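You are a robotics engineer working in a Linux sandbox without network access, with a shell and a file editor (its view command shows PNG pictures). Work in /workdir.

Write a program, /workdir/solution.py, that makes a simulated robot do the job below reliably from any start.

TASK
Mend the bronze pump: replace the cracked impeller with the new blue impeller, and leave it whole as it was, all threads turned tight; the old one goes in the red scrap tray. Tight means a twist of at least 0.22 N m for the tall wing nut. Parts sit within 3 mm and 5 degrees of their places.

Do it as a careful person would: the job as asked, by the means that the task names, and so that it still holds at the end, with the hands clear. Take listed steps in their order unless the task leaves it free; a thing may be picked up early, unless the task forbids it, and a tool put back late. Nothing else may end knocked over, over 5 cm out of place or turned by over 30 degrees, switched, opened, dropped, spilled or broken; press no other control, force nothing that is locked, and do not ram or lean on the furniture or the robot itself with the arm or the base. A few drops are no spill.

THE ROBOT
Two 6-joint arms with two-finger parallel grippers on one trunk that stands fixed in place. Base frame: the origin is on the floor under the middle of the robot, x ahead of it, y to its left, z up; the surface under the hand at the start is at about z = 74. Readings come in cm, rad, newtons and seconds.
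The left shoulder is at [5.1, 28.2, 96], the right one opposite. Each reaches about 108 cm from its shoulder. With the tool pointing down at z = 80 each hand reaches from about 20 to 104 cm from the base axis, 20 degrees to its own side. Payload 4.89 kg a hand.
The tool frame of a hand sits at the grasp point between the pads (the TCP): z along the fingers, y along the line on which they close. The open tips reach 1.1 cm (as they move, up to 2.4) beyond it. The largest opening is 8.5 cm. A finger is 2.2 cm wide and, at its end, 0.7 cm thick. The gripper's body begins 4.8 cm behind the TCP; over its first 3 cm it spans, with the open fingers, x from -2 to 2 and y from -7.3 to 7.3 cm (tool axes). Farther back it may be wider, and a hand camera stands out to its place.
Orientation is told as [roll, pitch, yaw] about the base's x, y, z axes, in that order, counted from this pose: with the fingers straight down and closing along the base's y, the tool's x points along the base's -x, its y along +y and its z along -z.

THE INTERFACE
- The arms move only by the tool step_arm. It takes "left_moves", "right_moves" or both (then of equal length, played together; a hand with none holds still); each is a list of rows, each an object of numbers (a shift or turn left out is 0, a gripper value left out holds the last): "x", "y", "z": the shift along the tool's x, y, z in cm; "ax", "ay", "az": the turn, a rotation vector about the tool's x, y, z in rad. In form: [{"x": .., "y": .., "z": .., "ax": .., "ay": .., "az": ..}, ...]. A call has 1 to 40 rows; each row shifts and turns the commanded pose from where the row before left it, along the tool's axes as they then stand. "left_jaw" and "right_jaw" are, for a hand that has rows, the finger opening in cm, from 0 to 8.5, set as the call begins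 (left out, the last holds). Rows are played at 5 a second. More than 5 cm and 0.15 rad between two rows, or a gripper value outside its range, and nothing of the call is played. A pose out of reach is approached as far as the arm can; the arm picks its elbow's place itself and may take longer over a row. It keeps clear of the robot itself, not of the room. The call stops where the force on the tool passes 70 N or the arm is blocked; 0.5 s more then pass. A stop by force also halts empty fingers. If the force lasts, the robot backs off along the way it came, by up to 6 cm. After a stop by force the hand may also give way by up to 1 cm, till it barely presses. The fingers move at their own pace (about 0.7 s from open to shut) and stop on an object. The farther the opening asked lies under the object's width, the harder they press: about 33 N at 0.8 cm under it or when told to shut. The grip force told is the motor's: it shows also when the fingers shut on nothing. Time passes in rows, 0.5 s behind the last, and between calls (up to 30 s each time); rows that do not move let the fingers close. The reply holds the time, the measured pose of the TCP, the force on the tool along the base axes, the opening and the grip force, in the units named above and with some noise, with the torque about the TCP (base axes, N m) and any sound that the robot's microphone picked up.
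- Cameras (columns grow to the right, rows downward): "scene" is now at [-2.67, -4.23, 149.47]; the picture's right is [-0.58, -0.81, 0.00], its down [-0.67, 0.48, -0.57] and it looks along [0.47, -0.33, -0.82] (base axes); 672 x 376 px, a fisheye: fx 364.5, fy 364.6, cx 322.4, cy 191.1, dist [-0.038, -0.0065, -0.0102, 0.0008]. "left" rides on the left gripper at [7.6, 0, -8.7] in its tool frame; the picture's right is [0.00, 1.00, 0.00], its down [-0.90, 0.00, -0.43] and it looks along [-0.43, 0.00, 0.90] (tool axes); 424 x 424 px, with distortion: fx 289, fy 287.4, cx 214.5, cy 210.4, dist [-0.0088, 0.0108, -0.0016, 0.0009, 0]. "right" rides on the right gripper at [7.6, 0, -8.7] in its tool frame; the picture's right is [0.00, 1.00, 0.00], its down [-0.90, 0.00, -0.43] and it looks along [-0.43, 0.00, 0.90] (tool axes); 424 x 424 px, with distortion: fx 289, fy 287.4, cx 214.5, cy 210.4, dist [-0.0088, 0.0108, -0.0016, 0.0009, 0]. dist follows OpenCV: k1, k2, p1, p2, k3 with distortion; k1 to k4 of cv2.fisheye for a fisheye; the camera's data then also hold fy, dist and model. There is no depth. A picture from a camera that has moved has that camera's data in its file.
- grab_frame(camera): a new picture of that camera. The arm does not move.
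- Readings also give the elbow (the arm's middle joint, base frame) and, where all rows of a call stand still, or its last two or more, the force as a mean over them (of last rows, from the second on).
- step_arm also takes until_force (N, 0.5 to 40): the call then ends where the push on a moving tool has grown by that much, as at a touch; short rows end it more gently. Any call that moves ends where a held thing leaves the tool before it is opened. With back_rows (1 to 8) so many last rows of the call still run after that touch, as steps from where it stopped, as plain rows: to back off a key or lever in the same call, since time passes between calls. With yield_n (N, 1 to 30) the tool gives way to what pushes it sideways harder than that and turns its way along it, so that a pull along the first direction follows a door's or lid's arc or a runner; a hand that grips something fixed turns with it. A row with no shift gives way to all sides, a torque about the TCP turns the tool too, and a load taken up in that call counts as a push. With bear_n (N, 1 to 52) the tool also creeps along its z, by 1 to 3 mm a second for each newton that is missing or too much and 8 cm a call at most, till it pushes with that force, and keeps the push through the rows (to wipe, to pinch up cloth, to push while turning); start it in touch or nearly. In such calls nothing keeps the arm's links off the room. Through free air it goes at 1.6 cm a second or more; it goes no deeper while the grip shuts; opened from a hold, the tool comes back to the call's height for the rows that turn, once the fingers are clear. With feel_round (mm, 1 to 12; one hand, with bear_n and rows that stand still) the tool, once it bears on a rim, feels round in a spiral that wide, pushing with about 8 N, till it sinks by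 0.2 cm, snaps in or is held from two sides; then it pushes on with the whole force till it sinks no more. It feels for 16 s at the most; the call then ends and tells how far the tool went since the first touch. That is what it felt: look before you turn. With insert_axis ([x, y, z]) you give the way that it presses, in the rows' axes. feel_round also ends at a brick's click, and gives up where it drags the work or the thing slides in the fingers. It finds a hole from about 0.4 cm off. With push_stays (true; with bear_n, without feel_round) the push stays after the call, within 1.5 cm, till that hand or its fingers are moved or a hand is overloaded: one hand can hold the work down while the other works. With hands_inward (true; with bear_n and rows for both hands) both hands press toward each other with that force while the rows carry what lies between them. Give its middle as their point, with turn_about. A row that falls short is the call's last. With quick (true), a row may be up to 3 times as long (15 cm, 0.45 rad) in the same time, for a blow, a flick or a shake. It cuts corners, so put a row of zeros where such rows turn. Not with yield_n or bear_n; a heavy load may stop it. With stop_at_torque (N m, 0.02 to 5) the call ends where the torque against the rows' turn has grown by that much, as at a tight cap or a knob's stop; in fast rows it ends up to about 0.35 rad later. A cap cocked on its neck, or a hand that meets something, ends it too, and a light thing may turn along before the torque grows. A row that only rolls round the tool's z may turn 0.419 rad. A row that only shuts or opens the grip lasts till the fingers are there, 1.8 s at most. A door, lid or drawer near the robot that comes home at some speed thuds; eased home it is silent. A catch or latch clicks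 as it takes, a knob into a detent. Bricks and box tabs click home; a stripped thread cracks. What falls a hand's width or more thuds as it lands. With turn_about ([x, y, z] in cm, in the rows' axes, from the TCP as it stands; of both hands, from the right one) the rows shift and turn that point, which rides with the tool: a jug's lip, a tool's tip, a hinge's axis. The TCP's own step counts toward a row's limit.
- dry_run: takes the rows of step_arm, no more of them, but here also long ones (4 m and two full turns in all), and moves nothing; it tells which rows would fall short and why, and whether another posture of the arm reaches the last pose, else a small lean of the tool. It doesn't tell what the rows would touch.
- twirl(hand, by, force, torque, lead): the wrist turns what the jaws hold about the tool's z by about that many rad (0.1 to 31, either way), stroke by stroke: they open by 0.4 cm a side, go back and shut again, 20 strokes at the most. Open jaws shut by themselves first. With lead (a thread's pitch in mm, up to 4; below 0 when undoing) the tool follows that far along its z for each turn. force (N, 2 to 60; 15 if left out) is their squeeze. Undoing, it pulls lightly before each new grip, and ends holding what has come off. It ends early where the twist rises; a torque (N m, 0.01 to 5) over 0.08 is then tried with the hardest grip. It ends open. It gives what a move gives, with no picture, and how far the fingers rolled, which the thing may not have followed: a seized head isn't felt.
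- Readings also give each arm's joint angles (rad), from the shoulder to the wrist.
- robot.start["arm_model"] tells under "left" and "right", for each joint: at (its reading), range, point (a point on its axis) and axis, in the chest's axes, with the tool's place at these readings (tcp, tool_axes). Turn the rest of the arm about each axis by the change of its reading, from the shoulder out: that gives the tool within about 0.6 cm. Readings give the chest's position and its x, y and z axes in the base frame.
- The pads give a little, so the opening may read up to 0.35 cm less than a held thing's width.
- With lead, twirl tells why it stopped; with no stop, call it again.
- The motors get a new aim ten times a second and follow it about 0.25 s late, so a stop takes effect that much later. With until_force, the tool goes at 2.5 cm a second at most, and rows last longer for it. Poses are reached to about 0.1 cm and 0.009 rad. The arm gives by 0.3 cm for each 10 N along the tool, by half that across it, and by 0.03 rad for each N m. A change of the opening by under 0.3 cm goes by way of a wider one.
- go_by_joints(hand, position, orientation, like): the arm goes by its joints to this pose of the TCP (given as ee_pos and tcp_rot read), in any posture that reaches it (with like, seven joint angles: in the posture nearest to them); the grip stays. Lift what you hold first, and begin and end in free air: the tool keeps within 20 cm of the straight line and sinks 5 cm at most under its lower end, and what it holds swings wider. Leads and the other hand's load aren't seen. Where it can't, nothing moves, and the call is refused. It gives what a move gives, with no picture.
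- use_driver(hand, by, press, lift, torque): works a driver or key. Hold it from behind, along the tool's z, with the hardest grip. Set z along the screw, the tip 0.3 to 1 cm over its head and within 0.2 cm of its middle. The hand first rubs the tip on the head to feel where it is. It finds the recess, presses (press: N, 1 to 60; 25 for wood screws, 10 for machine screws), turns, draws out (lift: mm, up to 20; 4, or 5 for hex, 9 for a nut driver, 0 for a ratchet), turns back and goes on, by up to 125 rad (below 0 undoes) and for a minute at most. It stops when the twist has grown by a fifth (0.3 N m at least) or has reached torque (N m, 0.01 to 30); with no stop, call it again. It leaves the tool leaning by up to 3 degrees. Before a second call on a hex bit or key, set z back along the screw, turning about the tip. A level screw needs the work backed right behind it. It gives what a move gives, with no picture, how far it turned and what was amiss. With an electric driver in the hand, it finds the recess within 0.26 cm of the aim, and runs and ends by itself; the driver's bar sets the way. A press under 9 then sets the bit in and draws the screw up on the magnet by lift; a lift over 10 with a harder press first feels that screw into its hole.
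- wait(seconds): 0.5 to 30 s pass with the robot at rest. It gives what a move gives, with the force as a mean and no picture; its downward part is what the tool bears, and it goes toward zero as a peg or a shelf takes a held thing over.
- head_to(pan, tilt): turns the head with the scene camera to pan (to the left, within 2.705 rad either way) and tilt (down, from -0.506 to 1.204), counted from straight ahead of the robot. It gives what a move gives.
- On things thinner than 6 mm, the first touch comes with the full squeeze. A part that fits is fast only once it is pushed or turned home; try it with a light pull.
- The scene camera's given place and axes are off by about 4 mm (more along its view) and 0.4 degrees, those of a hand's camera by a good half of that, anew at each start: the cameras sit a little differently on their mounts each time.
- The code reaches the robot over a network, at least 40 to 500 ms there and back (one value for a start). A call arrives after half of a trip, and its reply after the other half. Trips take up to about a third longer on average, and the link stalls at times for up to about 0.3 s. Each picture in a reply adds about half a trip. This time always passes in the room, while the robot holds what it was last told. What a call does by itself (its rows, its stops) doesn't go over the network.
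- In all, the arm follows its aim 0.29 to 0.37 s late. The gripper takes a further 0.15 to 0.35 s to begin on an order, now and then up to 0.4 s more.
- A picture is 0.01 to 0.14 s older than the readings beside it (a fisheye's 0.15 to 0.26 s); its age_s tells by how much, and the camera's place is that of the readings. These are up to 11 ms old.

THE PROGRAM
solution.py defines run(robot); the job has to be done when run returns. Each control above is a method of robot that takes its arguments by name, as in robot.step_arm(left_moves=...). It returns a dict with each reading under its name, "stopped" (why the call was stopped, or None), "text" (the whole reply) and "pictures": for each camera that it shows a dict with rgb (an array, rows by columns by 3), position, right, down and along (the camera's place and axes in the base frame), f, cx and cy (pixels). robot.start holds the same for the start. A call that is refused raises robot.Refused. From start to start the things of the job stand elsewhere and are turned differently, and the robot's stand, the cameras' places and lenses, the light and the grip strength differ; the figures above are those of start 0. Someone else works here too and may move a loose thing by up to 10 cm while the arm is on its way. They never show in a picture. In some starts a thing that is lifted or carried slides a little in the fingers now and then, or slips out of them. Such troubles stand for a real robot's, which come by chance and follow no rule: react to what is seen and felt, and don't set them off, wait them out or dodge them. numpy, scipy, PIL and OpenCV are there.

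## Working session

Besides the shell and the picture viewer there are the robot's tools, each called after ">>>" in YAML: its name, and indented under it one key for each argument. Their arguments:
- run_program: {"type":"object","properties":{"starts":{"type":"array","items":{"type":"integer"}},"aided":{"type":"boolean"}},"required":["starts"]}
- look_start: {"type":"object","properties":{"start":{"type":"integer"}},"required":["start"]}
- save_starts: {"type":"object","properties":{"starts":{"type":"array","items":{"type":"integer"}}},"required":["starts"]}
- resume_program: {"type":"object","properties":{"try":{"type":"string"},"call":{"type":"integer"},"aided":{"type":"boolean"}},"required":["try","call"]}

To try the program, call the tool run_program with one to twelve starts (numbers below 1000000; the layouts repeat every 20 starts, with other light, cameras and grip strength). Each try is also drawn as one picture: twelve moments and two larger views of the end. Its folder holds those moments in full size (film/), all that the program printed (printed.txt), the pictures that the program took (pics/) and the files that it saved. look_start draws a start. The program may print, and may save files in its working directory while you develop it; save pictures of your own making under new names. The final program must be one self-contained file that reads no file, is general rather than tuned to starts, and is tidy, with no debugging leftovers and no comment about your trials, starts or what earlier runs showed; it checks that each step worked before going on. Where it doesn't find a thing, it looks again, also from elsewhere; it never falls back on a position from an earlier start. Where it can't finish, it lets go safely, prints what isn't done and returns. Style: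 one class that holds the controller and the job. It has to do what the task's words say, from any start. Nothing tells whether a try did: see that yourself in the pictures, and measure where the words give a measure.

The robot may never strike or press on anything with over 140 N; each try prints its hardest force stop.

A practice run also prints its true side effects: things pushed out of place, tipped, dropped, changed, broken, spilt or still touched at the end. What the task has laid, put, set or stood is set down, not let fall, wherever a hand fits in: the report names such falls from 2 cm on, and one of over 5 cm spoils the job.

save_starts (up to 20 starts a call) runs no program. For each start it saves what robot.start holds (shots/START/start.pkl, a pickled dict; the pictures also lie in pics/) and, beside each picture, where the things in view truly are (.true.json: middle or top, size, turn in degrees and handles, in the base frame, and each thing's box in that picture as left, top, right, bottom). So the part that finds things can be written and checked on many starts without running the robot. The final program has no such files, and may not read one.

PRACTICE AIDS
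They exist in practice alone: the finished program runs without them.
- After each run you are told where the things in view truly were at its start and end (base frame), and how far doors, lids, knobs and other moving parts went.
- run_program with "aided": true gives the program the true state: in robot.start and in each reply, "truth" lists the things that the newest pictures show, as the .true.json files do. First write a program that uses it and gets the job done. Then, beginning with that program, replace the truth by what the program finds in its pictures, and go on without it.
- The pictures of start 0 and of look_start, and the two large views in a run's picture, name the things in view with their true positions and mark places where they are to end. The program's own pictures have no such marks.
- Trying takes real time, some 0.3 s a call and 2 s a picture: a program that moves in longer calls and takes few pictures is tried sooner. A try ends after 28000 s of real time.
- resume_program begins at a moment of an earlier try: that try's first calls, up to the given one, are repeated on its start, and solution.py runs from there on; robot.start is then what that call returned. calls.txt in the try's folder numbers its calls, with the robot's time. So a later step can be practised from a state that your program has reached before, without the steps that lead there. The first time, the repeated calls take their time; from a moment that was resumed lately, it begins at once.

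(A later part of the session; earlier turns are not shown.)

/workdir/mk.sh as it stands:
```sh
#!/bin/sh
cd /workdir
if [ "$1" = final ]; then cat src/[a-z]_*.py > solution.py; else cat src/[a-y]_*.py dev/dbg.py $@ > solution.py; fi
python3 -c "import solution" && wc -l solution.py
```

```bash
cd /workdir && cat src/d_find.py src/e_handle.py
```

```text
    # ---------------------------------------------------------------- finding

    def believe(self, thing, at):
        if thing is self.held:
            self.hold = inv(hand_frame(self.pose())) @ at
        elif thing.fitted:
            thing.seat = inv(self.pump.frame) @ at
        else:
            thing.frame = at

    def track(self, view, thing, spread=1.5, freedom=ON_LEVEL):
        """Measures a thing anew near where it is believed to be. Tells whether it is there."""
        at = self.frame_of(thing)
        if spread:
            turns = np.arange(-thing.period / 2, thing.period / 2, PI / 24) if thing.grip else (-0.1, 0, 0.1)
            _, at = self.scan(view, thing, [nudged(at, [0, 0, 0, 0, 0, turn], thing.shape.middle) for turn in turns],
                              spread)
        at = self.refine([view], thing, at, freedom)
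        there = self.quality(view, thing, at) > thing.sure
        if there:
            self.believe(thing, at)
        return there

    def middle_of(self, thing):
        return carry(self.frame_of(thing), thing.shape.middle)

    def spot(self, thing):
        """A first, rough place for a thing, from the scene camera; the head looks round if need be."""
        best = (0.0, None)
        for pan, tilt in ((None, None), (0.0, 0.9), (0.6, 0.9), (-0.6, 0.9)):
            if pan is not None:
                self.state = self.robot.head_to(pan=pan, tilt=tilt)
                self.state = self.robot.wait(seconds=0.5)
            if pan is not None or self.overview is None:
                self.overview = self.look("scene")
            best = max(best, self.search([self.overview], thing), key=lambda entry: entry[0])
            if best[0] > (0.3 if thing.grip else 0.58):
                break
        thing.frame = best[1]
        return thing.frame is not None

    def spot_leaflet(self):
        """Notes the leaflet, if one stands behind the pump, so as to keep clear of it."""
        behind = self.pump.frame[:3, 3] + [26, 0, 0]
        self.leaflet.frame = None
        _, at = self.scan(self.overview, self.leaflet, [frame(behind, (0, 0, yaw)) for yaw in np.arange(-8, 9) * 0.04], 21)
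        at = self.refine([self.overview], self.leaflet, at, ON_LEVEL)
        if self.quality(self.overview, self.leaflet, at) > self.leaflet.sure:
            self.leaflet.frame = at

    def views_for(self, thing, point, distance, yaws):
        """Views of a point from each of these yaws, with all that is known, other than this thing, blanked."""
        views = []
        for yaw in yaws:
            self.travel(self.viewpoint(point, distance, yaw), jaw=8.5)
            views.append(self.look())
            for other in (self.tray, self.new):
                if other is not thing and not other.fitted:
                    self.track(views[-1], other)
            self.blank_known(views[-1], thing)
        return views

    def hunt(self, thing, near):
        """Looks for a lost thing near where it was, then all round: from afar, then from close by. Gives its frame."""
        ahead, across, best, examined = (-0.6, 0.6), (1.7, -1.7), (thing.sure + 0.05, None), []
        for shift, yaws in (((0, 0), ahead), ((3, 0), across), ((-16, 0), ahead), ((0, 20), ahead), ((0, -20), ahead),
                            ((-18, 24), ahead), ((-18, -24), ahead), ((10, 14), across), ((10, -14), across)):
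            point = np.r_[near[:2] + shift, self.table + 2]
            far = self.views_for(thing, point, 31, yaws)
            for _ in range(2):
                quality, at = self.search(far, thing, point, 18, 4, fallen=True, but=examined)
                if quality < thing.sure:
                    break
                examined.append(carry(at, thing.shape.middle))
                close = self.views_for(thing, examined[-1], 16 + thing.shape.radius, yaws[::-1])
                found = self.search(close, thing, examined[-1], 1 + thing.shape.radius / 2, 2, fallen=True)
                best = max(best, found, key=lambda entry: entry[0])
                if best[0] > thing.sure + 0.17:
                    return best[1]
        return best[1]

    def inspect(self, thing):
        """Brings the camera over where a thing is believed to be and measures it. Tells whether it is there."""
        for _ in range(3):
            believed = self.middle_of(thing)
            self.travel(self.viewpoint(believed, 18 if thing.grip else 26), jaw=thing.grip.open if thing.grip else 8.5)
            view = self.look()
            if thing.fitted and not self.track(view, self.pump):
                return False
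            if not self.track(view, thing, spread=1.5 if tilt_of(self.frame_of(thing)) < 0.1 else 0):
                return False
            if norm(self.middle_of(thing) - believed) < 1:
                break
        return True

    def locate(self, thing):
        """Finds a thing: where it was, or else by looking round for it."""
        if thing.fitted:
            if not self.inspect(thing):
                self.locate(self.pump)
                if not self.inspect(thing):
                    raise RuntimeError(f"the {thing.name} can't be made out on the pump")
            return
        if thing.frame is None and not self.spot(thing):
            raise RuntimeError(f"the {thing.name} is nowhere to be seen")
        if not thing.astray and self.inspect(thing):
            return
        last, thing.frame = thing.frame, None
        try:
            thing.frame = self.hunt(thing, last[:3, 3])
        finally:
            thing.astray = thing.frame is None
            thing.frame = last if thing.astray else thing.frame
        if thing.astray:
            raise RuntimeError(f"the {thing.name} is not found")

    def calibrate(self):
        """Measures where the hand's camera truly sits, and the table's height, from several views of the pump."""
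        self.travel(self.viewpoint(self.middle_of(self.pump), 40), jaw=8.5)
        quality, at = self.search([self.look()], self.pump, self.pump.frame[:2, 3], 20)
        if quality < 0.45:
            raise RuntimeError("the pump is not where it seemed to be")
        mount, views = np.eye(4), []
        if not self.mounts:
            error = self.pump.frame[:3, 3] - at[:3, 3]
            for thing in self.things:
                if thing.frame is not None:
                    thing.frame = frame(-error) @ thing.frame
        self.pump.frame = at
        for distance, yaw, pitch in ((27, 0, 0), (22, 1.3, -0.2), (21, 0, -0.5), (22, -1.3, -0.2), (20, 0, 0.1)):
            self.travel(self.viewpoint(carry(at, np.array([0, 0, 5.0])), distance, yaw, pitch))
            views.append(self.look())
            views[-1].frame = views[-1].told @ mount
            at = self.refine(views, self.pump, at, ON_LEVEL, (9, 5, 3), mount)
        self.pump.frame = self.refine(views, self.pump, at, UPRIGHT, (3, 2, 2), mount)
        if min(self.quality(view, self.pump, self.pump.frame) for view in views) < 0.45:
            raise RuntimeError("the views of the pump don't agree")
        self.mounts[self.hand], self.table = mount, self.pump.frame[2, 3]
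        for thing in self.things:
            if thing.frame is not None and len(self.mounts) == 1:
                thing.frame[2, 3] = self.table

    # ---------------------------------------------------------------- handling

    def upright_grasp(self, part, yaw=0.0):
        """The pose, as near to `yaw` as there is room, to take a part straight from above; None if that can't be."""
        at, grip = self.frame_of(part), part.grip
        yaws = yaw + np.arange(-6, 7) * PI / 12 if grip.yaw is None else yaw_of(at) + grip.yaw + np.arange(-2, 3) * PI
        for option in sorted(yaws[np.abs(yaws) < 2.0], key=lambda option: abs(option - yaw)):
            pose = np.r_[carry(at, np.array([0, 0, grip.height])), 0, 0, option]
            if part.fitted or (tilt_of(at) < 0.08 and self.can_reach(pose) and self.gap(pose, grip.open, part) > 0.3):
                return pose
        return None

    def pinches(self, part, rest):
        """Ways to take a part as it lies that let it be set down turned like `rest`: (cost, grip, the tool's frame)."""
        at = self.frame_of(part)
        rests = [set_on(part.shape, turned) @ inv(at) for turned in alike(part, rest)]
        for rank, grip in enumerate(part.grips):
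            hand, reach = hand_model(grip.width), finger_reach(grip.width)
            for axis, lean in product(grip.axes @ at[:3, :3].T, np.linspace(-0.96, 0.96, 25)):
                yaw, roll = np.arctan2(-axis[X], axis[Y]), np.arcsin(np.clip(axis[Z], -1, 1))
                roll -= np.clip(roll, -0.17, 0.17)
                if abs(yaw) > 2.0 or abs(roll) > 0.6:
                    continue
                pinch = frame(carry(at, grip.pinch), (0, 0, yaw)) @ frame(turn=(roll, 0, 0)) @ hand_frame(lean * np.eye(6)[PITCH])
                onward = min(rests, key=lambda onward: slant_of(onward @ pinch))
                slant = max(slant_of(pinch), slant_of(onward @ pinch))
                for depth, side in product((0.65, 0.45, 0.3, 0.17), (0, 1, -1)) if slant < 1.02 else ():
                    tool = pinch @ frame((side * (1.1 - depth), 0, depth - reach))
                    if min(carry(tool, hand.points)[:, 2].min() - self.table, carry(onward @ tool, hand.points)[:, 2].min()) > 0:
                        yield slant + 0.3 * abs(roll) + 0.03 * abs(yaw) + 0.1 * (rank + abs(side)) - depth, grip, tool

    def best_pinch(self, part, rests, shunned=()):
        """The best pinch that there is room for, for the first of the rests that has one: (grip, pose, rest) or None."""
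        for rest in rests:
            for _, grip, tool in sorted(self.pinches(part, rest), key=lambda option: option[0]):
                if any(norm(tool[:3, 3] - other[:3, 3]) < 1.5 and np.abs(tool - other)[:3, :3].max() < 0.25 for other in shunned):
                    continue
                pose = hand_pose(tool)
                way = [pose, backed(pose, 1.5)] + [backed(pose, 3) + rise * UP for rise in (0, 3, 6)]
                if (self.overreach(backed(pose, 4)) < 0 < self.gap(pose, grip.width + 0.3)
                        and all(self.gap(step, grip.open) > 0.08 for step in way) and self.can_reach(pose)):
                    return grip, pose, rest
        return None

    @staticmethod
    def better_rests(part, at):
        """Upright; and for a part that is upside down, on its side."""
        return part.rests[:2 if tilt_of(at) > 2.0 else 1]

    def regrasp(self, part):
        """Betters a part that lies askew or hemmed in: it is stood up, turned half way, or moved to where there's room."""
        rests = self.better_rests(part, part.frame) + [part.frame]
        pinch = self.best_pinch(part, rests, self.pinched) or self.best_pinch(part, rests)
        if pinch is None:
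            raise RuntimeError(f"the fingers can't get at the {part.name}")
        grip, pose, rest = pinch
        self.pinched.append(hand_frame(pose))
        self.grasp(part, grip, pose)
        self.park(rest)

    def could_better(self, pose):
        """Whether the held part, if it were left where this pose has it, could be stood up from there."""
        part, self.held = self.held, None
        try:
            part.frame = hand_frame(pose) @ self.hold
            return tilt_of(part.frame) < 0.3 or self.best_pinch(part, self.better_rests(part, part.frame)) is not None
        finally:
            self.held = part

    def reach_round(self, part, grip, goal):
        """Brings the open fingers round a located part and makes sure that it is still there."""
        relation = inv(self.frame_of(part)) @ hand_frame(goal)
        self.travel(backed(goal, 3), jaw=grip.open)
        touched = self.feel_to(goal, force=4, pace=0.4)
        part.astray = not part.fitted
        if touched and norm((self.pose() - goal)[:3]) > 0.3:
            raise RuntimeError(f"the fingers met something on their way to the {part.name}")
        if not self.track(self.look(), part, spread=0):
            raise RuntimeError(f"the {part.name} is no longer between the fingers")
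        self.settle(self.pose() + 0.2 * UP if touched else hand_pose(self.frame_of(part) @ relation))

    def take(self, part, grip):
        """Notes that a grasped part now goes with the hand."""
        self.hold = inv(hand_frame(self.pose())) @ self.frame_of(part)
        self.hold[Y, 3] -= carry(self.hold, grip.pinch)[Y]
        self.held, self.grip, part.fitted, part.astray = part, grip, False, False

    def lift(self):
        """Raises the held part clear of the pump's studs, or of what else it rests on. Tells whether it came free."""
        foot = self.frame_of(self.held)[Z, 3] - self.table
        if foot < IMPELLER_SEAT - 0.4:
            self.move(self.pose() + 0.8 * UP, pace=0.4)
            return True
        goal = self.pose() + UP * max(0.6, STUD_TOP + 0.6 - foot)
        self.feel_to(goal, force=self.grip.pull, pace=self.grip.pull / 50)
        return self.pose()[Z] > goal[Z] - 0.3

    def grasp(self, part, grip, pose):
        """Takes a located part and lifts it free. Finger tips that must go very low first feel for the ground."""
        self.reach_round(part, grip, pose)
        if not part.fitted and self.gap(self.pose() - 0.3 * UP, grip.width, part) < 0:
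            if self.feel_to(self.pose() - 0.6 * UP, force=2, pace=0.06):
                self.move(backed(self.pose(), finger_reach(grip.width) - finger_reach(grip.open) + 0.08))
        self.set_jaw(grip.shut)
        if abs(self.opening() - grip.width) > 0.45:
            raise RuntimeError(f"the fingers missed the {part.name}")
        self.take(part, grip)
        if not self.lift():
            raise RuntimeError(f"the {part.name} is stuck")

    def release(self, height, fitted=False):
        """Lets go of a part that rests on a level at this height and sees that it stays there."""
        part, at = self.held, self.frame_of(self.held)
        turned = frame(turn=(0, 0, yaw_of(at))) if tilt_of(at) < 0.3 else at
        self.held, part.fitted = None, fitted
        self.believe(part, set_on(part.shape, turned, np.r_[carry(at, part.shape.middle)[:2], height]))
        self.set_jaw(self.grip.open)
        self.move(backed(self.pose(), 4))
        if not self.track(self.look(), part, spread=0):
            self.locate(part)

    def check_hold(self, view):
        """Measures how the held part sits in the fingers. Tells whether it has slid there."""
        part, believed = self.held, self.frame_of(self.held)
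        level = self.refine([view], part, believed, ON_LEVEL, (6, 4, 2, 2))
        free = self.refine([view], part, level, FREE, (6, 4, 2, 2))
        tipped = self.quality(view, part, free) > self.quality(view, part, level) + 0.12
        self.believe(part, free if tipped else level)
        return tipped or norm(level[:3, 3] - believed[:3, 3]) > 0.3

    def carrying_pose(self, at, yaw=0.0):
        """The hand's pose that puts the held part at a frame, or at one that is alike, with the yaw nearest to `yaw`."""
        return min((hand_pose(option @ inv(self.hold)) for option in alike(self.held, at)), key=lambda pose: abs(pose[YAW] - yaw))

    def placing_pose(self, spot, yaw=0.0, rest=np.eye(4)):
        """The hand's pose, with this yaw, that rests the held part on a level over `spot`, turned like `rest`."""
        tool = min((set_on(self.held.shape, turned) @ inv(self.hold) for turned in alike(self.held, rest)), key=slant_of)
        return hand_pose(frame(spot, (0, 0, yaw - hand_pose(tool)[YAW])) @ tool)

    def free_spot(self, rest):
        """The nearest bare patch of table that both arms reach and that suits the held part, and the hand's yaw there."""
        part, line = self.held, np.arange(-28.0, 28.1, 1 if tilt_of(rest) < 0.3 else 3.5)
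        spots = np.stack(np.meshgrid(line[line < 3], line, 0), -1).reshape(-1, 3) + self.pump.frame[:3, 3]
        spots = spots[(np.abs(self.stretch(spots) - 66) < 18) & (self.stretch(spots, OTHER[self.hand]) < REACH - 2)]
        for other in self.things:
            if other is not part and not other.fitted and other.frame is not None:
                outline = faces_of(carry(other.frame, other.shape.corners)[:, :2])
                spots = spots[distance_to([outline], spots[:, :2]) > part.shape.radius + 3]
        busy = (np.abs(self.edge_field(self.overview, 1))[1:-1, 1:-1] > 0.5) | np.any(
            list(self.overview.colours.values()), axis=0)
        patch = np.vstack([ring(share * (part.shape.radius + 1), 0) for share in (0.3, 0.65, 1)])
        for spot in spots[np.argsort(norm(spots - self.pose()[:3], axis=1))]:
            where = self.pixels(self.overview, carry(inv(self.overview.frame), patch + spot))
            column, row = np.clip(where.astype(int), 0, self.overview.size - 1).T
            for yaw in (0, 0.8, -0.8, 1.6, -1.6) if busy[row, column].mean() < 0.03 else ():
                pose = self.placing_pose(spot, yaw, rest)
                if (self.overreach(backed(pose, 4)) < 0 and all(self.gap(pose + rise * UP, 6.6) > 0.9 for rise in (1.2, 5))
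                        and self.could_better(pose) and self.can_reach(pose)):
                    return spot, yaw
        raise RuntimeError(f"there is no free place for the {part.name}")

    def lower_to(self, goal):
        """Lowers the held part, from just above the pose in which it should rest, till it does."""
        if self.pose()[Z] > goal[Z] + 0.9 and self.feel_to(goal + 0.7 * UP, force=4, pace=0.45):
            raise RuntimeError(f"the {self.held.name} met something on its way down")
        if not self.feel_to(goal - 0.8 * UP) or self.pose()[Z] > goal[Z] + 0.6:
            raise RuntimeError(f"the {self.held.name} didn't come to rest where it should")

    def park(self, rest=np.eye(4)):
        """Sets the held part on a free patch of the table."""
        spot, yaw = self.free_spot(rest)
        self.travel(self.placing_pose(spot, yaw, rest) + 1.5 * UP)
        if self.check_hold(self.look()):
            self.move(self.placing_pose(spot, yaw, rest) + 1.5 * UP)
        self.lower_to(self.placing_pose(spot, yaw, rest))
        self.release(self.table)

    def pick(self, part, yaw=0.0):
        """Finds a part and takes it from straight above. One that can't be taken so is first stood where it can."""
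        hand = self.hand
        self.locate(part)
        for _ in range(5):
            if part is self.new:
                yaw = wrap(yaw_of(self.frame_of(part)) - yaw_of(self.pump.frame @ part.seat), part.period)
            pose = self.upright_grasp(part, yaw)
            if pose is not None and self.can_reach(pose):
                return self.grasp(part, part.grip, pose)
            if self.hand_for(part) != hand:
                self.use(self.hand_for(part))
                self.locate(part)
            self.regrasp(part)
            self.use(hand)
            self.locate(part)
        raise RuntimeError(f"the {part.name} doesn't stay upright")

    def offer(self, entry, yaw=0.0):
        """Holds the held part true over its seat, with its foot just above the height `entry` of the pump.

        Gives the hand's pose for the part seated.
        """
        part = self.held
        lift = (entry + 0.8 - part.seat[Z, 3]) * UP
        self.travel(self.carrying_pose(self.pump.frame @ part.seat, yaw) + lift)
        for _ in range(4):
            view = self.look()
            slid = self.check_hold(view)
            if not self.track(view, self.pump, spread=0):
                raise RuntimeError("the pump is no longer under the hand")
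            goal = self.carrying_pose(self.pump.frame @ part.seat, self.pose()[YAW])
            far = norm((goal + lift - self.pose())[:3]) > 0.4
            self.settle(goal + lift)
            if not slid and not far:
                return goal
        raise RuntimeError(f"the {part.name} doesn't keep still in the fingers")
```

```bash
cd /workdir && cat src/f_job.py src/z_run.py dev/dbg.py dev/x3.py
```

```text
    # ---------------------------------------------------------------- threads

    def roll(self, yaw, jaw, rise=0.0, pace=0.39, **options):
        """Sets the jaw, then rolls the hand to a yaw while it rises by so much."""
        turn = yaw - self.pose()[YAW]
        count = int(abs(turn) / pace) + 1
        return self.play([STILL] * 4 + [np.array([0, 0, -rise, 0, 0, -turn]) / count] * count, jaw, **options)

    def over_stud(self, nut, height, yaw):
        return np.r_[carry(self.pump.frame, nut.seat[:3, 3] + [0, 0, height]), 0, 0, yaw]

    def spin(self, nut, grip, way, **options):
        """One stroke on a nut: the open hand swings back, takes it and turns it up (1) or down (-1) its thread."""
        start = wrap(yaw_of(self.frame_of(nut)) + grip.yaw + 0.4 * way, PI) - 0.4 * way
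        self.roll(start, grip.open)
        self.settle(self.over_stud(nut, grip.height, start))
        start, lead = self.pose()[YAW], THREAD_PITCH / (2 * PI)
        stopped = self.roll(way * SWING, grip.shut, lead * (way * SWING - start), **options)
        pried = np.arcsin(np.clip((self.opening() - grip.width) / 2.4, 0, 1)) if grip is WING_FLATS else 0
        turned = self.pose()[YAW] - start - way * pried
        nut.seat = nudged(nut.seat, [0, 0, lead * turned, 0, 0, turned])
        if not stopped and abs(self.opening() - grip.width) > 0.3:
            raise RuntimeError(f"the fingers lost the wings of the {nut.name}")
        return stopped

    def approach(self, nut):
        self.locate(nut)
        self.reach_round(nut, WING_TIPS, self.upright_grasp(nut))

    def note_threaded(self):
        """Notes that the nut in the fingers is held by the first turn of its thread."""
        nut, turned = self.held, yaw_of(self.frame_of(self.held)) - yaw_of(self.pump.frame)
        nut.seat = frame((*nut.seat[:2, 3], THREAD_TOP - THREAD_PITCH / 2), (0, 0, turned))
        self.held, nut.fitted = None, True

    def leave_nut(self):
        self.set_jaw(WING_TIPS.open)
        self.move(self.pose() + 4 * UP)

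    def unscrew(self, nut):
        """Ends with the nut in the fingers, clear of its stud."""
        self.approach(nut)
        for _ in range(20):
            near_top = nut.seat[Z, 3] > THREAD_TOP - 2 * THREAD_PITCH
            if self.spin(nut, WING_TIPS if near_top else WING_FLATS, 1, stop_at_torque=0.9):
                raise RuntimeError(f"the {nut.name} doesn't turn")
            if near_top:
                self.take(nut, WING_TIPS)
                self.hold[:3, 3] = 0, 0, WING_TIPS.height
                if self.lift():
                    return
                self.held, nut.fitted = None, True
        raise RuntimeError(f"the {nut.name} doesn't come off")

    def start_thread(self, nut):
        """Sets a nut on its stud and turns it till the thread holds it."""
        self.pick(nut)
        stud = nut.seat[:2, 3].copy()
        for _ in range(3):
            nut.seat = frame((*stud, THREAD_TOP), (0, 0, SWING + nut.grip.yaw - yaw_of(self.pump.frame)))
            entered = self.offer(STUD_TOP, SWING)
            if not self.feel_to(entered - 0.5 * UP):
                raise RuntimeError(f"the {nut.name} missed its stud")
            if self.pose()[Z] > entered[Z] + 0.22:
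                self.play([STILL] * 2, bear_n=6, feel_round=5)
            self.roll(-SWING, None, pace=0.25, bear_n=4)
            self.play([-0.12 * UP])
            if not self.lift():
                return self.note_threaded()
        raise RuntimeError(f"the {nut.name} doesn't take the thread")

    # ---------------------------------------------------------------- the job

    def survey(self):
        self.overview = None
        for thing in (self.pump, self.tray, self.new):
            if not self.spot(thing):
                raise RuntimeError(f"the {thing.name} is nowhere to be seen")
        self.spot_leaflet()
        self.use(self.hand_for(self.pump, self.tray, self.new))

    def take_off(self, part):
        if part.fitted and part is not self.cover:
            self.unscrew(part)
        else:
            self.pick(part)
        self.park()

    def scrapped(self):
        place = carry(inv(self.tray.frame), self.middle_of(self.old))
        return not self.old.astray and (np.abs(place) < (4.0, 5.0, 3.6)).all()

    def scrap(self):
        self.locate(self.tray)
        if not self.old.fitted:
            self.locate(self.old)
            if self.scrapped():
                return
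        self.use(self.hand_for(self.tray))
        self.pick(self.old)
        self.new.seat = frame((0, 0, IMPELLER_SEAT), (0, 0, yaw_of(self.old.seat)))
        self.travel(self.placing_pose(self.tray.frame[:3, 3]) + 4.2 * UP)
        view = self.look()
        self.check_hold(view)
        if not self.track(view, self.tray):
            raise RuntimeError("the scrap tray is no longer under the hand")
        goal = self.placing_pose(self.tray.frame[:3, 3]) + TRAY_FLOOR * UP
        self.move(goal + 3.8 * UP)
        self.lower_to(goal)
        self.release(self.table + TRAY_FLOOR)
        if not self.scrapped():
            raise RuntimeError("the old impeller is not in the scrap tray")

    def press_home(self, seated):
        """Lowers the held part over its shaft or studs, rocking it where it sticks. Tells whether it got home."""
        self.feel_to(seated - 0.4 * UP, force=5, pace=0.2)
        rock = np.array([0, 0, 0, 0, 0, 0.05])
        for push in (12, 12, 18, 24, 24):
            before = self.pose()[Z]
            if before < seated[Z] + 0.15 and self.read("force")[Z] > 6:
                break
            give = hand_frame(self.pose())[:3, :3].T @ (0.02 * self.read("force") * [1, 1, 0])
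            self.play([np.r_[give, 0, 0, 0]] + [rock, -rock, -rock, rock] * 3, bear_n=push)
            if self.pose()[Z] > before - 0.05:
                break
        return self.pose()[Z] < seated[Z] + 0.15

    def seat(self, part, entry):
        self.pick(part)
        part.seat = frame((0, 0, IMPELLER_SEAT if part is self.new else COVER_SEAT), (0, 0, yaw_of(part.seat)))
        for _ in range(3):
            seated = self.offer(entry)
            if self.press_home(seated):
                return self.release(self.table + part.seat[Z, 3], fitted=True)
            if not self.lift():
                break
        raise RuntimeError(f"the {part.name} doesn't go home")

    def screw_on(self, nut):
        if nut.fitted:
            self.approach(nut)
        else:
            self.start_thread(nut)
        for _ in range(20):
            if self.spin(nut, WING_FLATS, -1, pace=0.25, stop_at_torque=SNUG) and nut.seat[Z, 3] < NUT_SEAT + 0.2:
                return self.leave_nut()
        raise RuntimeError(f"the {nut.name} doesn't run down")

    def tighten(self, nut):
        """Turns a nut down till it resists, then on in small steps, with the twist measured at rest."""
        self.approach(nut)
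        for _ in range(6):
            if self.spin(nut, WING_FLATS, -1, pace=0.1, stop_at_torque=TIGHTEN_TO - 0.1):
                for _ in range(12):
                    self.play([np.array([0, 0, 0, 0, 0, 0.04]), STILL, STILL])
                    nut.seat, twist = nudged(nut.seat, [0, 0, 0, 0, 0, -0.04]), self.read("moment")[Z]
                    if twist > TIGHTEN_TO:
                        print(f"The {nut.name} holds a twist of {twist:.2f} N m.")
                        return self.leave_nut()
        raise RuntimeError(f"the {nut.name} doesn't get tight")

    def let_go(self):
        """Leaves the held part on whatever is under it."""
        part = self.held
        self.feel_to(self.pose() - UP * (self.frame_of(part)[Z, 3] - self.table + 2), pace=0.3)
        part.frame, part.astray, self.held = self.frame_of(part), True, None

    def recover(self):
        """Gets the hand free and empty after a setback."""
        if self.held:
            try:
                if self.lift():
                    at = self.frame_of(self.held)
                    return self.park(self.held.rests[0] if tilt_of(at) < 0.5 else at)
                if self.grip is WING_TIPS and self.frame_of(self.held)[Z, 3] > self.table + NUT_SEAT:
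                    self.note_threaded()
            except self.setbacks as setback:
                print(f"While trying to set it down: {setback}")
        if self.held:
            self.let_go()
        self.set_jaw(min(8.5, self.opening() + 1.3))
        self.feel_to(backed(self.pose(), 5), force=10, pace=0.5)

    def run(self):
        steps = [("find the pump, the tray and the new impeller", self.survey)]
        steps += [(f"take off the {part.name}", partial(self.take_off, part)) for part in self.nuts + [self.cover]]
        steps += [("put the old impeller in the scrap tray", self.scrap),
                  ("fit the new impeller", partial(self.seat, self.new, SHAFT_TOP)),
                  ("put the cover back", partial(self.seat, self.cover, STUD_TOP))]
        steps += [(f"screw on the {nut.name}", partial(self.screw_on, nut)) for nut in self.nuts]
        steps += [(f"tighten the {nut.name}", partial(self.tighten, nut)) for nut in self.nuts]
        for index, (name, step) in enumerate(steps):
            if not self.attempt(name, step):
                print("Not done:", "; ".join(name for name, _ in steps[index:]))
                break
        else:
            print("The pump is mended.")
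        if self.hand:
            self.attempt("take the hand clear", self.withdraw)

    def attempt(self, name, step, tries=5):
        """Does a step, again after each setback. Tells whether it was done; either way the hand ends empty."""
        for _ in range(tries):
            try:
                if self.mounts and step != self.withdraw:
                    self.use(self.hand_for(self.pump))
                step()
                return True
            except self.setbacks as setback:
                print(f"While trying to {name}: {setback}")
            for _ in range(2 if self.hand else 0):
                try:
                    self.recover()
                    break
                except self.setbacks as setback:
                    print(f"While freeing the hand: {setback}")
        return False


def run(robot):
    PumpMender(robot).run()


import time, traceback, pickle, sys
NAMES={'pump':'bronze pump body','scrap tray':'red scrap tray','cover':'brass cover','leaflet':'leaflet','new impeller':'blue impeller','old impeller':'cracked impeller','first wing nut':'tall wing nut','second wing nut':'tall wing nut'}
class Dbg(PumpMender):
    def __init__(s,robot):
        s.f=open('log.txt','w'); s.truth=[]; s.n=0; s.pic=0; s.depth=0; s.snap={}
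        outer=s
        class R:
            start=robot.start; Refused=robot.Refused
            def __getattr__(self,k):
                def f(**a):
                    r=getattr(robot,k)(**a); outer.n+=1
                    if k=='grab_frame': outer.truth=r.get('truth',[]); outer.pic=outer.n
                    return r
                return f
        super().__init__(R())
    def log(s,*a):
        s.f.write(f"{s.n:4d} {s.state['t']:6.1f} "+' '*s.depth+' '.join(str(np.round(x,3).tolist()) if isinstance(x,(np.ndarray,float,np.floating)) else str(x) for x in a)+'\n'); s.f.flush()
    def play(s,rows,jaw=None,**o):
        try: return super().play(rows,jaw,**o)
        finally:
            snd=[l for l in s.state['text'].split('\n') if 'sound' in l.lower() or 'heard' in l.lower() or ('feel_round' in o and not l.startswith(('left','right','chest','head','t:')))]
            s.log('play',len(rows),jaw,o or '',s.pose(),'F',s.read('force'),'Mz',s.read('moment')[2],'w',s.opening(),'g',s.read('grasp_force'),s.state['stopped'] or '',*snd)
    def err(s,thing,at):
        c=[t for t in s.truth if (t['name']==NAMES[thing.name] or (thing is s.old and 'impeller' in t['name'] and 'blue' not in t['name'])) and 'centre' in t]
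        if not c or at is None: return ''
        mid=carry(at,np.array([0,0,{'pump':4.05,'scrap tray':1.6,'cover':.9}.get(thing.name,1.8 if 'imp' in thing.name else 1.45)]))
        t=min(c,key=lambda t:norm(mid-t['centre']))
        return f"err {np.round(mid-t['centre'],2).tolist()} yaw {np.degrees(wrap(yaw_of(at)-np.radians(t['yaw']),thing.period)):.1f} tilt {np.degrees(tilt_of(at)):.1f}/{t['tilt']} true {t['centre']} {t['yaw']}"
    def quality(s,view,thing,at,enough=0.35):
        q=super().quality(view,thing,at,enough)
        if enough==0.35: s.log('  q',thing.name,round(float(q),2),at[:3,3],'pic',s.pic,s.err(thing,at))
        return q
    def search(s,views,thing,*a,**k):
        t0=time.process_time(); q,at=super().search(views,thing,*a,**k)
        s.log('  search',thing.name,round(float(q),2),None if at is None else at[:3,3],'pic',s.pic,s.err(thing,at),'cpu',round(time.process_time()-t0,1)); return q,at
    def best_pinch(s,part,rests,*a):
        r=super().best_pinch(part,rests,*a)
        if r and a: s.log('  regrasp',part.name,'width',r[0].width,r[1],'tilt',tilt_of(s.frame_of(part)),'->',tilt_of(r[2]))
        return r
    def check_hold(s,view):
        b=s.frame_of(s.held); s.log('  hold before',s.held.name,s.err(s.held,b)); r=super().check_hold(view)
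        s.log('  hold after',r,s.err(s.held,s.frame_of(s.held))); return r
    def calibrate(s):
        super().calibrate(); m=s.mounts[s.hand]; s.log('mount',s.hand,m[:3,3],np.degrees(Rotation.from_matrix(m[:3,:3]).as_rotvec()),'table',s.table)
    def dump(s):
        s.snap[s.n]=pickle.loads(pickle.dumps(dict(table=s.table,hand=s.hand,mounts=s.mounts,things=[(t.frame,t.seat,t.fitted) for t in s.things])))
        pickle.dump(s.snap,open('snap.pkl','wb'))
    def attempt(s,name,step,*a,**k):
        s.log('=====',name); s.dump()
        def st():
            try: return step()
            except RuntimeError as e: s.log('!!!!!',e); s.dump(); raise
        return super().attempt(name,st,*a,**k)
for _n in ('locate','inspect','reach_round','park','offer','unscrew','start_thread','recover','lift','release','spot','hunt','pick','let_go'):
    def _w(n):
        def f(s,*a,**k):
            s.log('>',n,*[getattr(x,'name','') for x in a]); s.depth+=1
            try: r=getattr(PumpMender,n)(s,*a,**k)
            finally: s.depth-=1
            if r is not None and n not in ('offer','hunt'): s.log('<',n,r)
            return r
        return f
    setattr(Dbg,_n,_w(_n))
def run(robot):
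    d=Dbg(robot)
    try: d.run()
    except Exception: d.log(traceback.format_exc()); print(traceback.format_exc()[-600:])
    print('t',d.state['t'],'calls',d.n,'cpu',round(time.process_time()))
class Drop(Dbg):
    def __init__(s,robot):
        super().__init__(robot); s.rng=np.random.default_rng(int(abs(robot.start['left_force'][0]*1000+robot.start['right_force'][1]*7919+np.asarray(robot.start['pictures']['scene']['rgb']).sum())%1e9)); s.left=0
    def attempt(s,name,step,*a,**k):
        s.left=int(s.rng.random()<0.75); return super().attempt(name,step,*a,**k)
    def move(s,*goals,jaw=None,pace=2.8):
        if s.held and s.left and norm((goals[-1]-s.pose())[:3])>6:
            s.left-=1; rows=s.rows_to(*goals,pace=pace); k=int(len(rows)*s.rng.uniform(0.2,0.7))+1
            s.play(rows[:k]); part=s.held; part.frame,part.astray,s.held=s.frame_of(part),True,None
            s.log('DROP',part.name,part.frame[:3,3]); s.play([0.3*r for r in rows[k:k+2]]+[STILL],s.opening()+1.0)
            raise RuntimeError(f'the {part.name} was let fall for practice')
        return super().move(*goals,jaw=jaw,pace=pace)
def run(robot):
    d=Drop(robot)
    try: d.run()
    except Exception: d.log(traceback.format_exc()); print(traceback.format_exc()[-600:])
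    print('t',d.state['t'],'calls',d.n,'cpu',round(time.process_time()))
```

```bash
cd /workdir && ./mk.sh dev/x3.py && cat dev/ev.sh dev/lg.sh && ls runs
```

```text
1399 solution.py
#!/bin/sh
# ev.sh RUN from to : events only
awk -v a=${2:-0} -v b=${3:-9999} '$1>=a && $1<=b' runs/$1/log.txt | grep 'DROP\|search\|regrasp\|!!!\|=====' | awk '/DROP|slipped/{f=1} f' | sed -e 's/, /,/g' -e 's/  */ /g' -e 's/ pic [0-9]*//' -e 's/ cpu.*//' -e 's/wing nut/nut/' | cut -c1-${4:-150}
#!/bin/sh
# lg.sh dir from to
awk -v a=$2 -v b=$3 '$1>=a && $1<=b' runs/$1/log.txt | grep -v -e '> lift_off' -e '> locate' -e '> reach_round' -e '> inspect' -e '< inspect True' | sed -e 's/, /,/g' -e 's/  */ /g' -e 's/ g [-0-9.]*//' -e "s/'until_force'/uf/" -e 's/ true .*//' -e 's/ None//' -e 's/stopped in row/SR/' -e 's/ ([a-z]* hand): / /' -e 's/; the commanded.*//' -e "s/'stop_at_torque'/tq/" -e 's/the force on the tool changed by as much as was asked/touch/' | cut -c1-${4:-190}
002_start0
003_start0
004_start0
005_start0
006_start0
007_start0
008_start0
009_start0
010_start0
011_start1
011_start10
011_start11
011_start12
011_start2
011_start3
011_start4
011_start5
011_start6
011_start7
011_start8
011_start9
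012_start2
013_start0
013_start1
013_start4
014_start0
015_start0
016_start0
017_start1
017_start10
017_start11
017_start17
017_start2
017_start3
017_start4
017_start5
017_start6
017_start7
017_start8
017_start9
018_start0
019_start12
019_start14
019_start5
019_start6
020_start12
020_start14
020_start17
020_start3
020_start5
020_start6
```

>>> run_program:
  starts: [5,6,12,14,3,9]
  aided: true

```text
start 5: the program ran to its end; ended at 1070 s after 275 calls; force stops 0; side effects: none; picture: runs/021_start5/film.png
truly, at the start (base frame, cm): blue impeller middle [64.8, -1.7, 75.8], turned -176.0 degrees; brass cover middle [56.7, 14.0, 81.5], turned -90.0 degrees; tall wing nut middle [56.7, 18.6, 82.5], turned -90.0 degrees; tall wing nut middle [56.7, 9.4, 82.5], turned -90.0 degrees; red scrap tray top [57.7, -13.5, 74.4], turned -90.0 degrees; red scrap tray middle [57.7, -13.5, 75.6], turned -90.0 degrees; bronze pump body middle [56.7, 14.0, 78.0], turned -90.0 degrees; blue towel middle [57.7, -32.8, 75.5], its own corners [[59.5, -26.0, 74.2], [62.7, -33.8, 74.1], [56.1, -41.6, 74.1], [45.4, -35.2, 74.1]], 27% lying open; leaflet middle [85.2, 25.9, 87.3], turned -84.0 degrees
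truly, at the end (base frame, cm): blue impeller middle [64.8, -1.7, 75.8], turned -176.0 degrees; brass cover middle [56.7, 14.0, 81.5], turned -90.0 degrees; tall wing nut middle [43.7, 22.0, 75.4], turned 90.0 degrees; tall wing nut middle [48.0, 9.8, 75.4], turned -32.0 degrees; red scrap tray top [57.7, -13.5, 74.4], turned -90.0 degrees
While trying to take off the first wing nut: the first wing nut was let fall for practice
While trying to take off the first wing nut: the first wing nut didn't come to rest where it should
While trying to set it down: the first wing nut didn't come to rest where it should
While trying to take off the second wing nut: the second wing nut was let fall for practice
While trying to take off the second wing nut: the fingers can't get at the second wing nut
While trying to take off the second wing nut: the fingers can't get at the second wing nut
While trying to take off the second wing nut: the fingers can't get at the second wing nut
While trying to take off the second wing nut: the fingers can't get at the second wing nut
Not done: take off the second wing nut; take off the cover; put the old impeller in the scrap tray; fit the new impeller; put the cover back; screw on the first wing nut; screw on the second wing nut; tighten the first wing nut; tighten the second wing nut
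t 1070.4 calls 275 cpu 384

start 6: the program ran to its end; ended at 1603 s after 397 calls; force stops 0; side effects: none; picture: runs/021_start6/film.png
truly, at the start (base frame, cm): blue impeller middle [77.8, -16.1, 75.8], turned 22.0 degrees; brass cover middle [71.7, -1.0, 81.5], turned -90.0 degrees; tall wing nut middle [71.7, 3.6, 82.5], turned -90.0 degrees; red scrap tray top [72.7, -28.5, 74.4], turned -90.0 degrees; blue towel middle [72.7, -47.8, 75.5], its own corners [[74.5, -41.0, 74.2], [77.7, -48.8, 74.1], [71.1, -56.6, 74.1], [60.4, -50.2, 74.1]], 27% lying open; red scrap tray middle [72.7, -28.5, 75.6], turned -90.0 degrees; bronze pump body middle [71.7, -1.0, 78.0], turned -90.0 degrees; red wiper middle [79.0, -70.8, 75.5], its own corners [[73.2, -61.5, 74.1], [73.8, -70.7, 74.1], [85.8, -75.0, 74.1], [80.8, -64.1, 74.3]], 27% lying open
truly, at the end (base frame, cm): blue impeller middle [77.8, -16.1, 75.8], turned 22.0 degrees; brass cover middle [56.7, -0.8, 74.9], turned -89.0 degrees; tall wing nut middle [62.6, 13.9, 75.4], turned 90.0 degrees; tall wing nut middle [69.5, -13.9, 75.4], turned -90.0 degrees; cracked impeller middle [72.5, -23.1, 79.0], turned -91.0 degrees; red scrap tray top [72.7, -28.5, 74.4], turned -90.0 degrees
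While trying to take off the first wing nut: the first wing nut was let fall for practice
While trying to take off the first wing nut: the first wing nut slipped out of the fingers
While trying to take off the first wing nut: the first wing nut slipped out of the fingers
While trying to put the old impeller in the scrap tray: the old impeller was let fall for practice
While trying to put the old impeller in the scrap tray: the old impeller is not found
While trying to put the old impeller in the scrap tray: the old impeller is not found
While trying to put the old impeller in the scrap tray: the old impeller is not found
While trying to put the old impeller in the scrap tray: the old impeller is not found
Not done: put the old impeller in the scrap tray; fit the new impeller; put the cover back; screw on the first wing nut; screw on the second wing nut; tighten the first wing nut; tighten the second wing nut
t 1603.2 calls 397 cpu 559

start 12: the program ran to its end; ended at 453 s after 120 calls; force stops 0; side effects: none; picture: runs/021_start12/film.png
truly, at the start (base frame, cm): blue impeller middle [44.9, 4.9, 75.8], turned 139.0 degrees; brass cover middle [61.7, 9.0, 81.5], turned -90.0 degrees; tall wing nut middle [61.7, 13.6, 82.5], turned -90.0 degrees; tall wing nut middle [61.7, 4.4, 82.5], turned -90.0 degrees; red scrap tray top [66.2, -11.0, 74.4], turned 43.0 degrees; red scrap tray middle [66.2, -11.0, 75.6], turned 43.0 degrees; blue towel middle [62.7, -37.8, 75.5], its own corners [[64.5, -31.0, 74.2], [67.7, -38.8, 74.1], [61.1, -46.6, 74.1], [50.4, -40.2, 74.1]], 27% lying open; bronze pump body middle [61.7, 9.0, 78.0], turned -90.0 degrees; leaflet middle [88.4, 4.4, 87.3], turned -86.0 degrees
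truly, at the end (base frame, cm): blue impeller middle [44.9, 4.9, 75.8], turned 139.0 degrees; brass cover middle [61.7, 9.0, 81.5], turned -90.0 degrees; tall wing nut middle [62.9, 17.1, 74.9], turned -141.0 degrees; tall wing nut middle [61.7, 4.4, 82.5], turned -90.0 degrees; red scrap tray top [66.2, -11.0, 74.4], turned 43.0 degrees
While trying to take off the first wing nut: the first wing nut was let fall for practice
While trying to take off the first wing nut: the first wing nut slipped out of the fingers
While trying to take off the first wing nut: the fingers missed the first wing nut
While trying to take off the first wing nut: the fingers can't get at the first wing nut
While trying to take off the first wing nut: the fingers can't get at the first wing nut
Not done: take off the first wing nut; take off the second wing nut; take off the cover; put the old impeller in the scrap tray; fit the new impeller; put the cover back; screw on the first wing nut; screw on the second wing nut; tighten the first wing nut; tighten the second wing nut
t 452.9 calls 120 cpu 170

start 14: the program ran to its end; ended at 1430 s after 317 calls; force stops 0; side effects: none; picture: runs/021_start14/film.png
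truly, at the start (base frame, cm): blue impeller middle [50.5, 16.0, 75.8], turned 24.0 degrees; brass cover middle [61.7, 19.0, 81.5], turned -90.0 degrees; tall wing nut middle [61.7, 23.6, 82.5], turned -90.0 degrees; tall wing nut middle [61.7, 14.4, 82.5], turned -90.0 degrees; red scrap tray top [62.7, -8.5, 74.4], turned -90.0 degrees; red scrap tray middle [62.7, -8.5, 75.6], turned -90.0 degrees; blue towel middle [62.7, -27.8, 75.5], its own corners [[64.5, -21.0, 74.2], [67.7, -28.8, 74.1], [61.1, -36.6, 74.1], [50.4, -30.2, 74.1]], 27% lying open; bronze pump body middle [61.7, 19.0, 78.0], turned -90.0 degrees
truly, at the end (base frame, cm): blue impeller middle [50.5, 16.0, 75.8], turned 24.0 degrees; brass cover middle [61.7, 19.0, 81.5], turned -90.0 degrees; tall wing nut middle [48.6, 8.0, 75.4], turned -90.0 degrees; tall wing nut middle [61.1, 11.1, 75.4], turned -6.0 degrees; red scrap tray top [64.0, -7.9, 74.4], turned -85.0 degrees
While trying to take off the first wing nut: the first wing nut was let fall for practice
While trying to take off the second wing nut: the second wing nut was let fall for practice
While trying to take off the second wing nut: the fingers missed the second wing nut
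While trying to take off the second wing nut: the fingers missed the second wing nut
While trying to take off the second wing nut: the second wing nut is no longer between the fingers
While trying to take off the second wing nut: the second wing nut is no longer between the fingers
Not done: take off the second wing nut; take off the cover; put the old impeller in the scrap tray; fit the new impeller; put the cover back; screw on the first wing nut; screw on the second wing nut; tighten the first wing nut; tighten the second wing nut
t 1429.9 calls 317 cpu 523

start 3: the program ran to its end; ended at 454 s after 130 calls; force stops 0; side effects: none; picture: runs/021_start3/film.png
truly, at the start (base frame, cm): blue impeller middle [68.2, -5.8, 75.8], turned -75.0 degrees; brass cover middle [71.7, 9.0, 81.5], turned -90.0 degrees; tall wing nut middle [71.7, 13.6, 82.5], turned -90.0 degrees; tall wing nut middle [71.7, 4.4, 82.5], turned -90.0 degrees; red scrap tray top [72.7, -18.5, 74.4], turned -90.0 degrees; blue towel middle [72.7, -37.8, 75.5], its own corners [[74.5, -31.0, 74.2], [77.7, -38.8, 74.1], [71.1, -46.6, 74.1], [60.4, -40.2, 74.1]], 27% lying open; red scrap tray middle [72.7, -18.5, 75.6], turned -90.0 degrees; bronze pump body middle [71.7, 9.0, 78.0], turned -90.0 degrees; red wiper middle [79.0, -60.8, 75.5], its own corners [[73.2, -51.5, 74.1], [73.8, -60.7, 74.1], [85.8, -65.0, 74.1], [80.8, -54.1, 74.3]], 27% lying open
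truly, at the end (base frame, cm): blue impeller middle [68.2, -5.8, 75.8], turned -75.0 degrees; brass cover middle [71.7, 9.0, 81.5], turned -90.0 degrees; tall wing nut middle [65.0, 12.2, 74.9], turned -120.0 degrees; tall wing nut middle [71.7, 4.4, 82.5], turned -90.0 degrees; red scrap tray top [72.7, -18.5, 74.4], turned -90.0 degrees
While trying to take off the first wing nut: the first wing nut was let fall for practice
While trying to take off the first wing nut: the fingers missed the first wing nut
While trying to take off the first wing nut: the fingers missed the first wing nut
While trying to take off the first wing nut: the fingers missed the first wing nut
While trying to take off the first wing nut: the fingers missed the first wing nut
Not done: take off the first wing nut; take off the second wing nut; take off the cover; put the old impeller in the scrap tray; fit the new impeller; put the cover back; screw on the first wing nut; screw on the second wing nut; tighten the first wing nut; tighten the second wing nut
t 453.7 calls 130 cpu 113

start 9: the program ran to its end; ended at 1908 s after 378 calls; force stops 0; side effects: none; picture: runs/021_start9/film.png
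truly, at the start (base frame, cm): blue impeller middle [51.0, -6.6, 75.8], turned 136.0 degrees; brass cover middle [71.7, 4.0, 81.5], turned -90.0 degrees; tall wing nut middle [71.7, 8.6, 82.5], turned -90.0 degrees; tall wing nut middle [71.7, -0.6, 82.5], turned -90.0 degrees; red scrap tray top [76.0, -14.6, 74.4], turned 34.0 degrees; bronze pump body middle [71.7, 4.0, 78.0], turned -90.0 degrees; red scrap tray middle [76.0, -14.6, 75.6], turned 34.0 degrees; blue towel middle [72.7, -42.8, 75.5], its own corners [[74.5, -36.0, 74.2], [77.7, -43.8, 74.1], [71.1, -51.6, 74.1], [60.4, -45.2, 74.1]], 27% lying open
truly, at the end (base frame, cm): blue impeller middle [51.5, -13.7, 75.8], turned 138.0 degrees; brass cover middle [71.7, 4.0, 81.5], turned -90.0 degrees; tall wing nut middle [65.3, 17.0, 75.4], turned -90.0 degrees; tall wing nut middle [70.5, -7.0, 75.4], turned 130.0 degrees; red scrap tray top [76.1, -14.7, 74.4], turned 34.0 degrees
While trying to take off the first wing nut: the first wing nut was let fall for practice
While trying to take off the second wing nut: the second wing nut was let fall for practice
While trying to take off the second wing nut: the fingers can't get at the second wing nut
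While trying to take off the second wing nut: the fingers can't get at the second wing nut
While trying to take off the second wing nut: the fingers can't get at the second wing nut
While trying to take off the second wing nut: the fingers met something on their way to the second wing nut
Not done: take off the second wing nut; take off the cover; put the old impeller in the scrap tray; fit the new impeller; put the cover back; screw on the first wing nut; screw on the second wing nut; tighten the first wing nut; tighten the second wing nut
t 1908.2 calls 378 cpu 890
```

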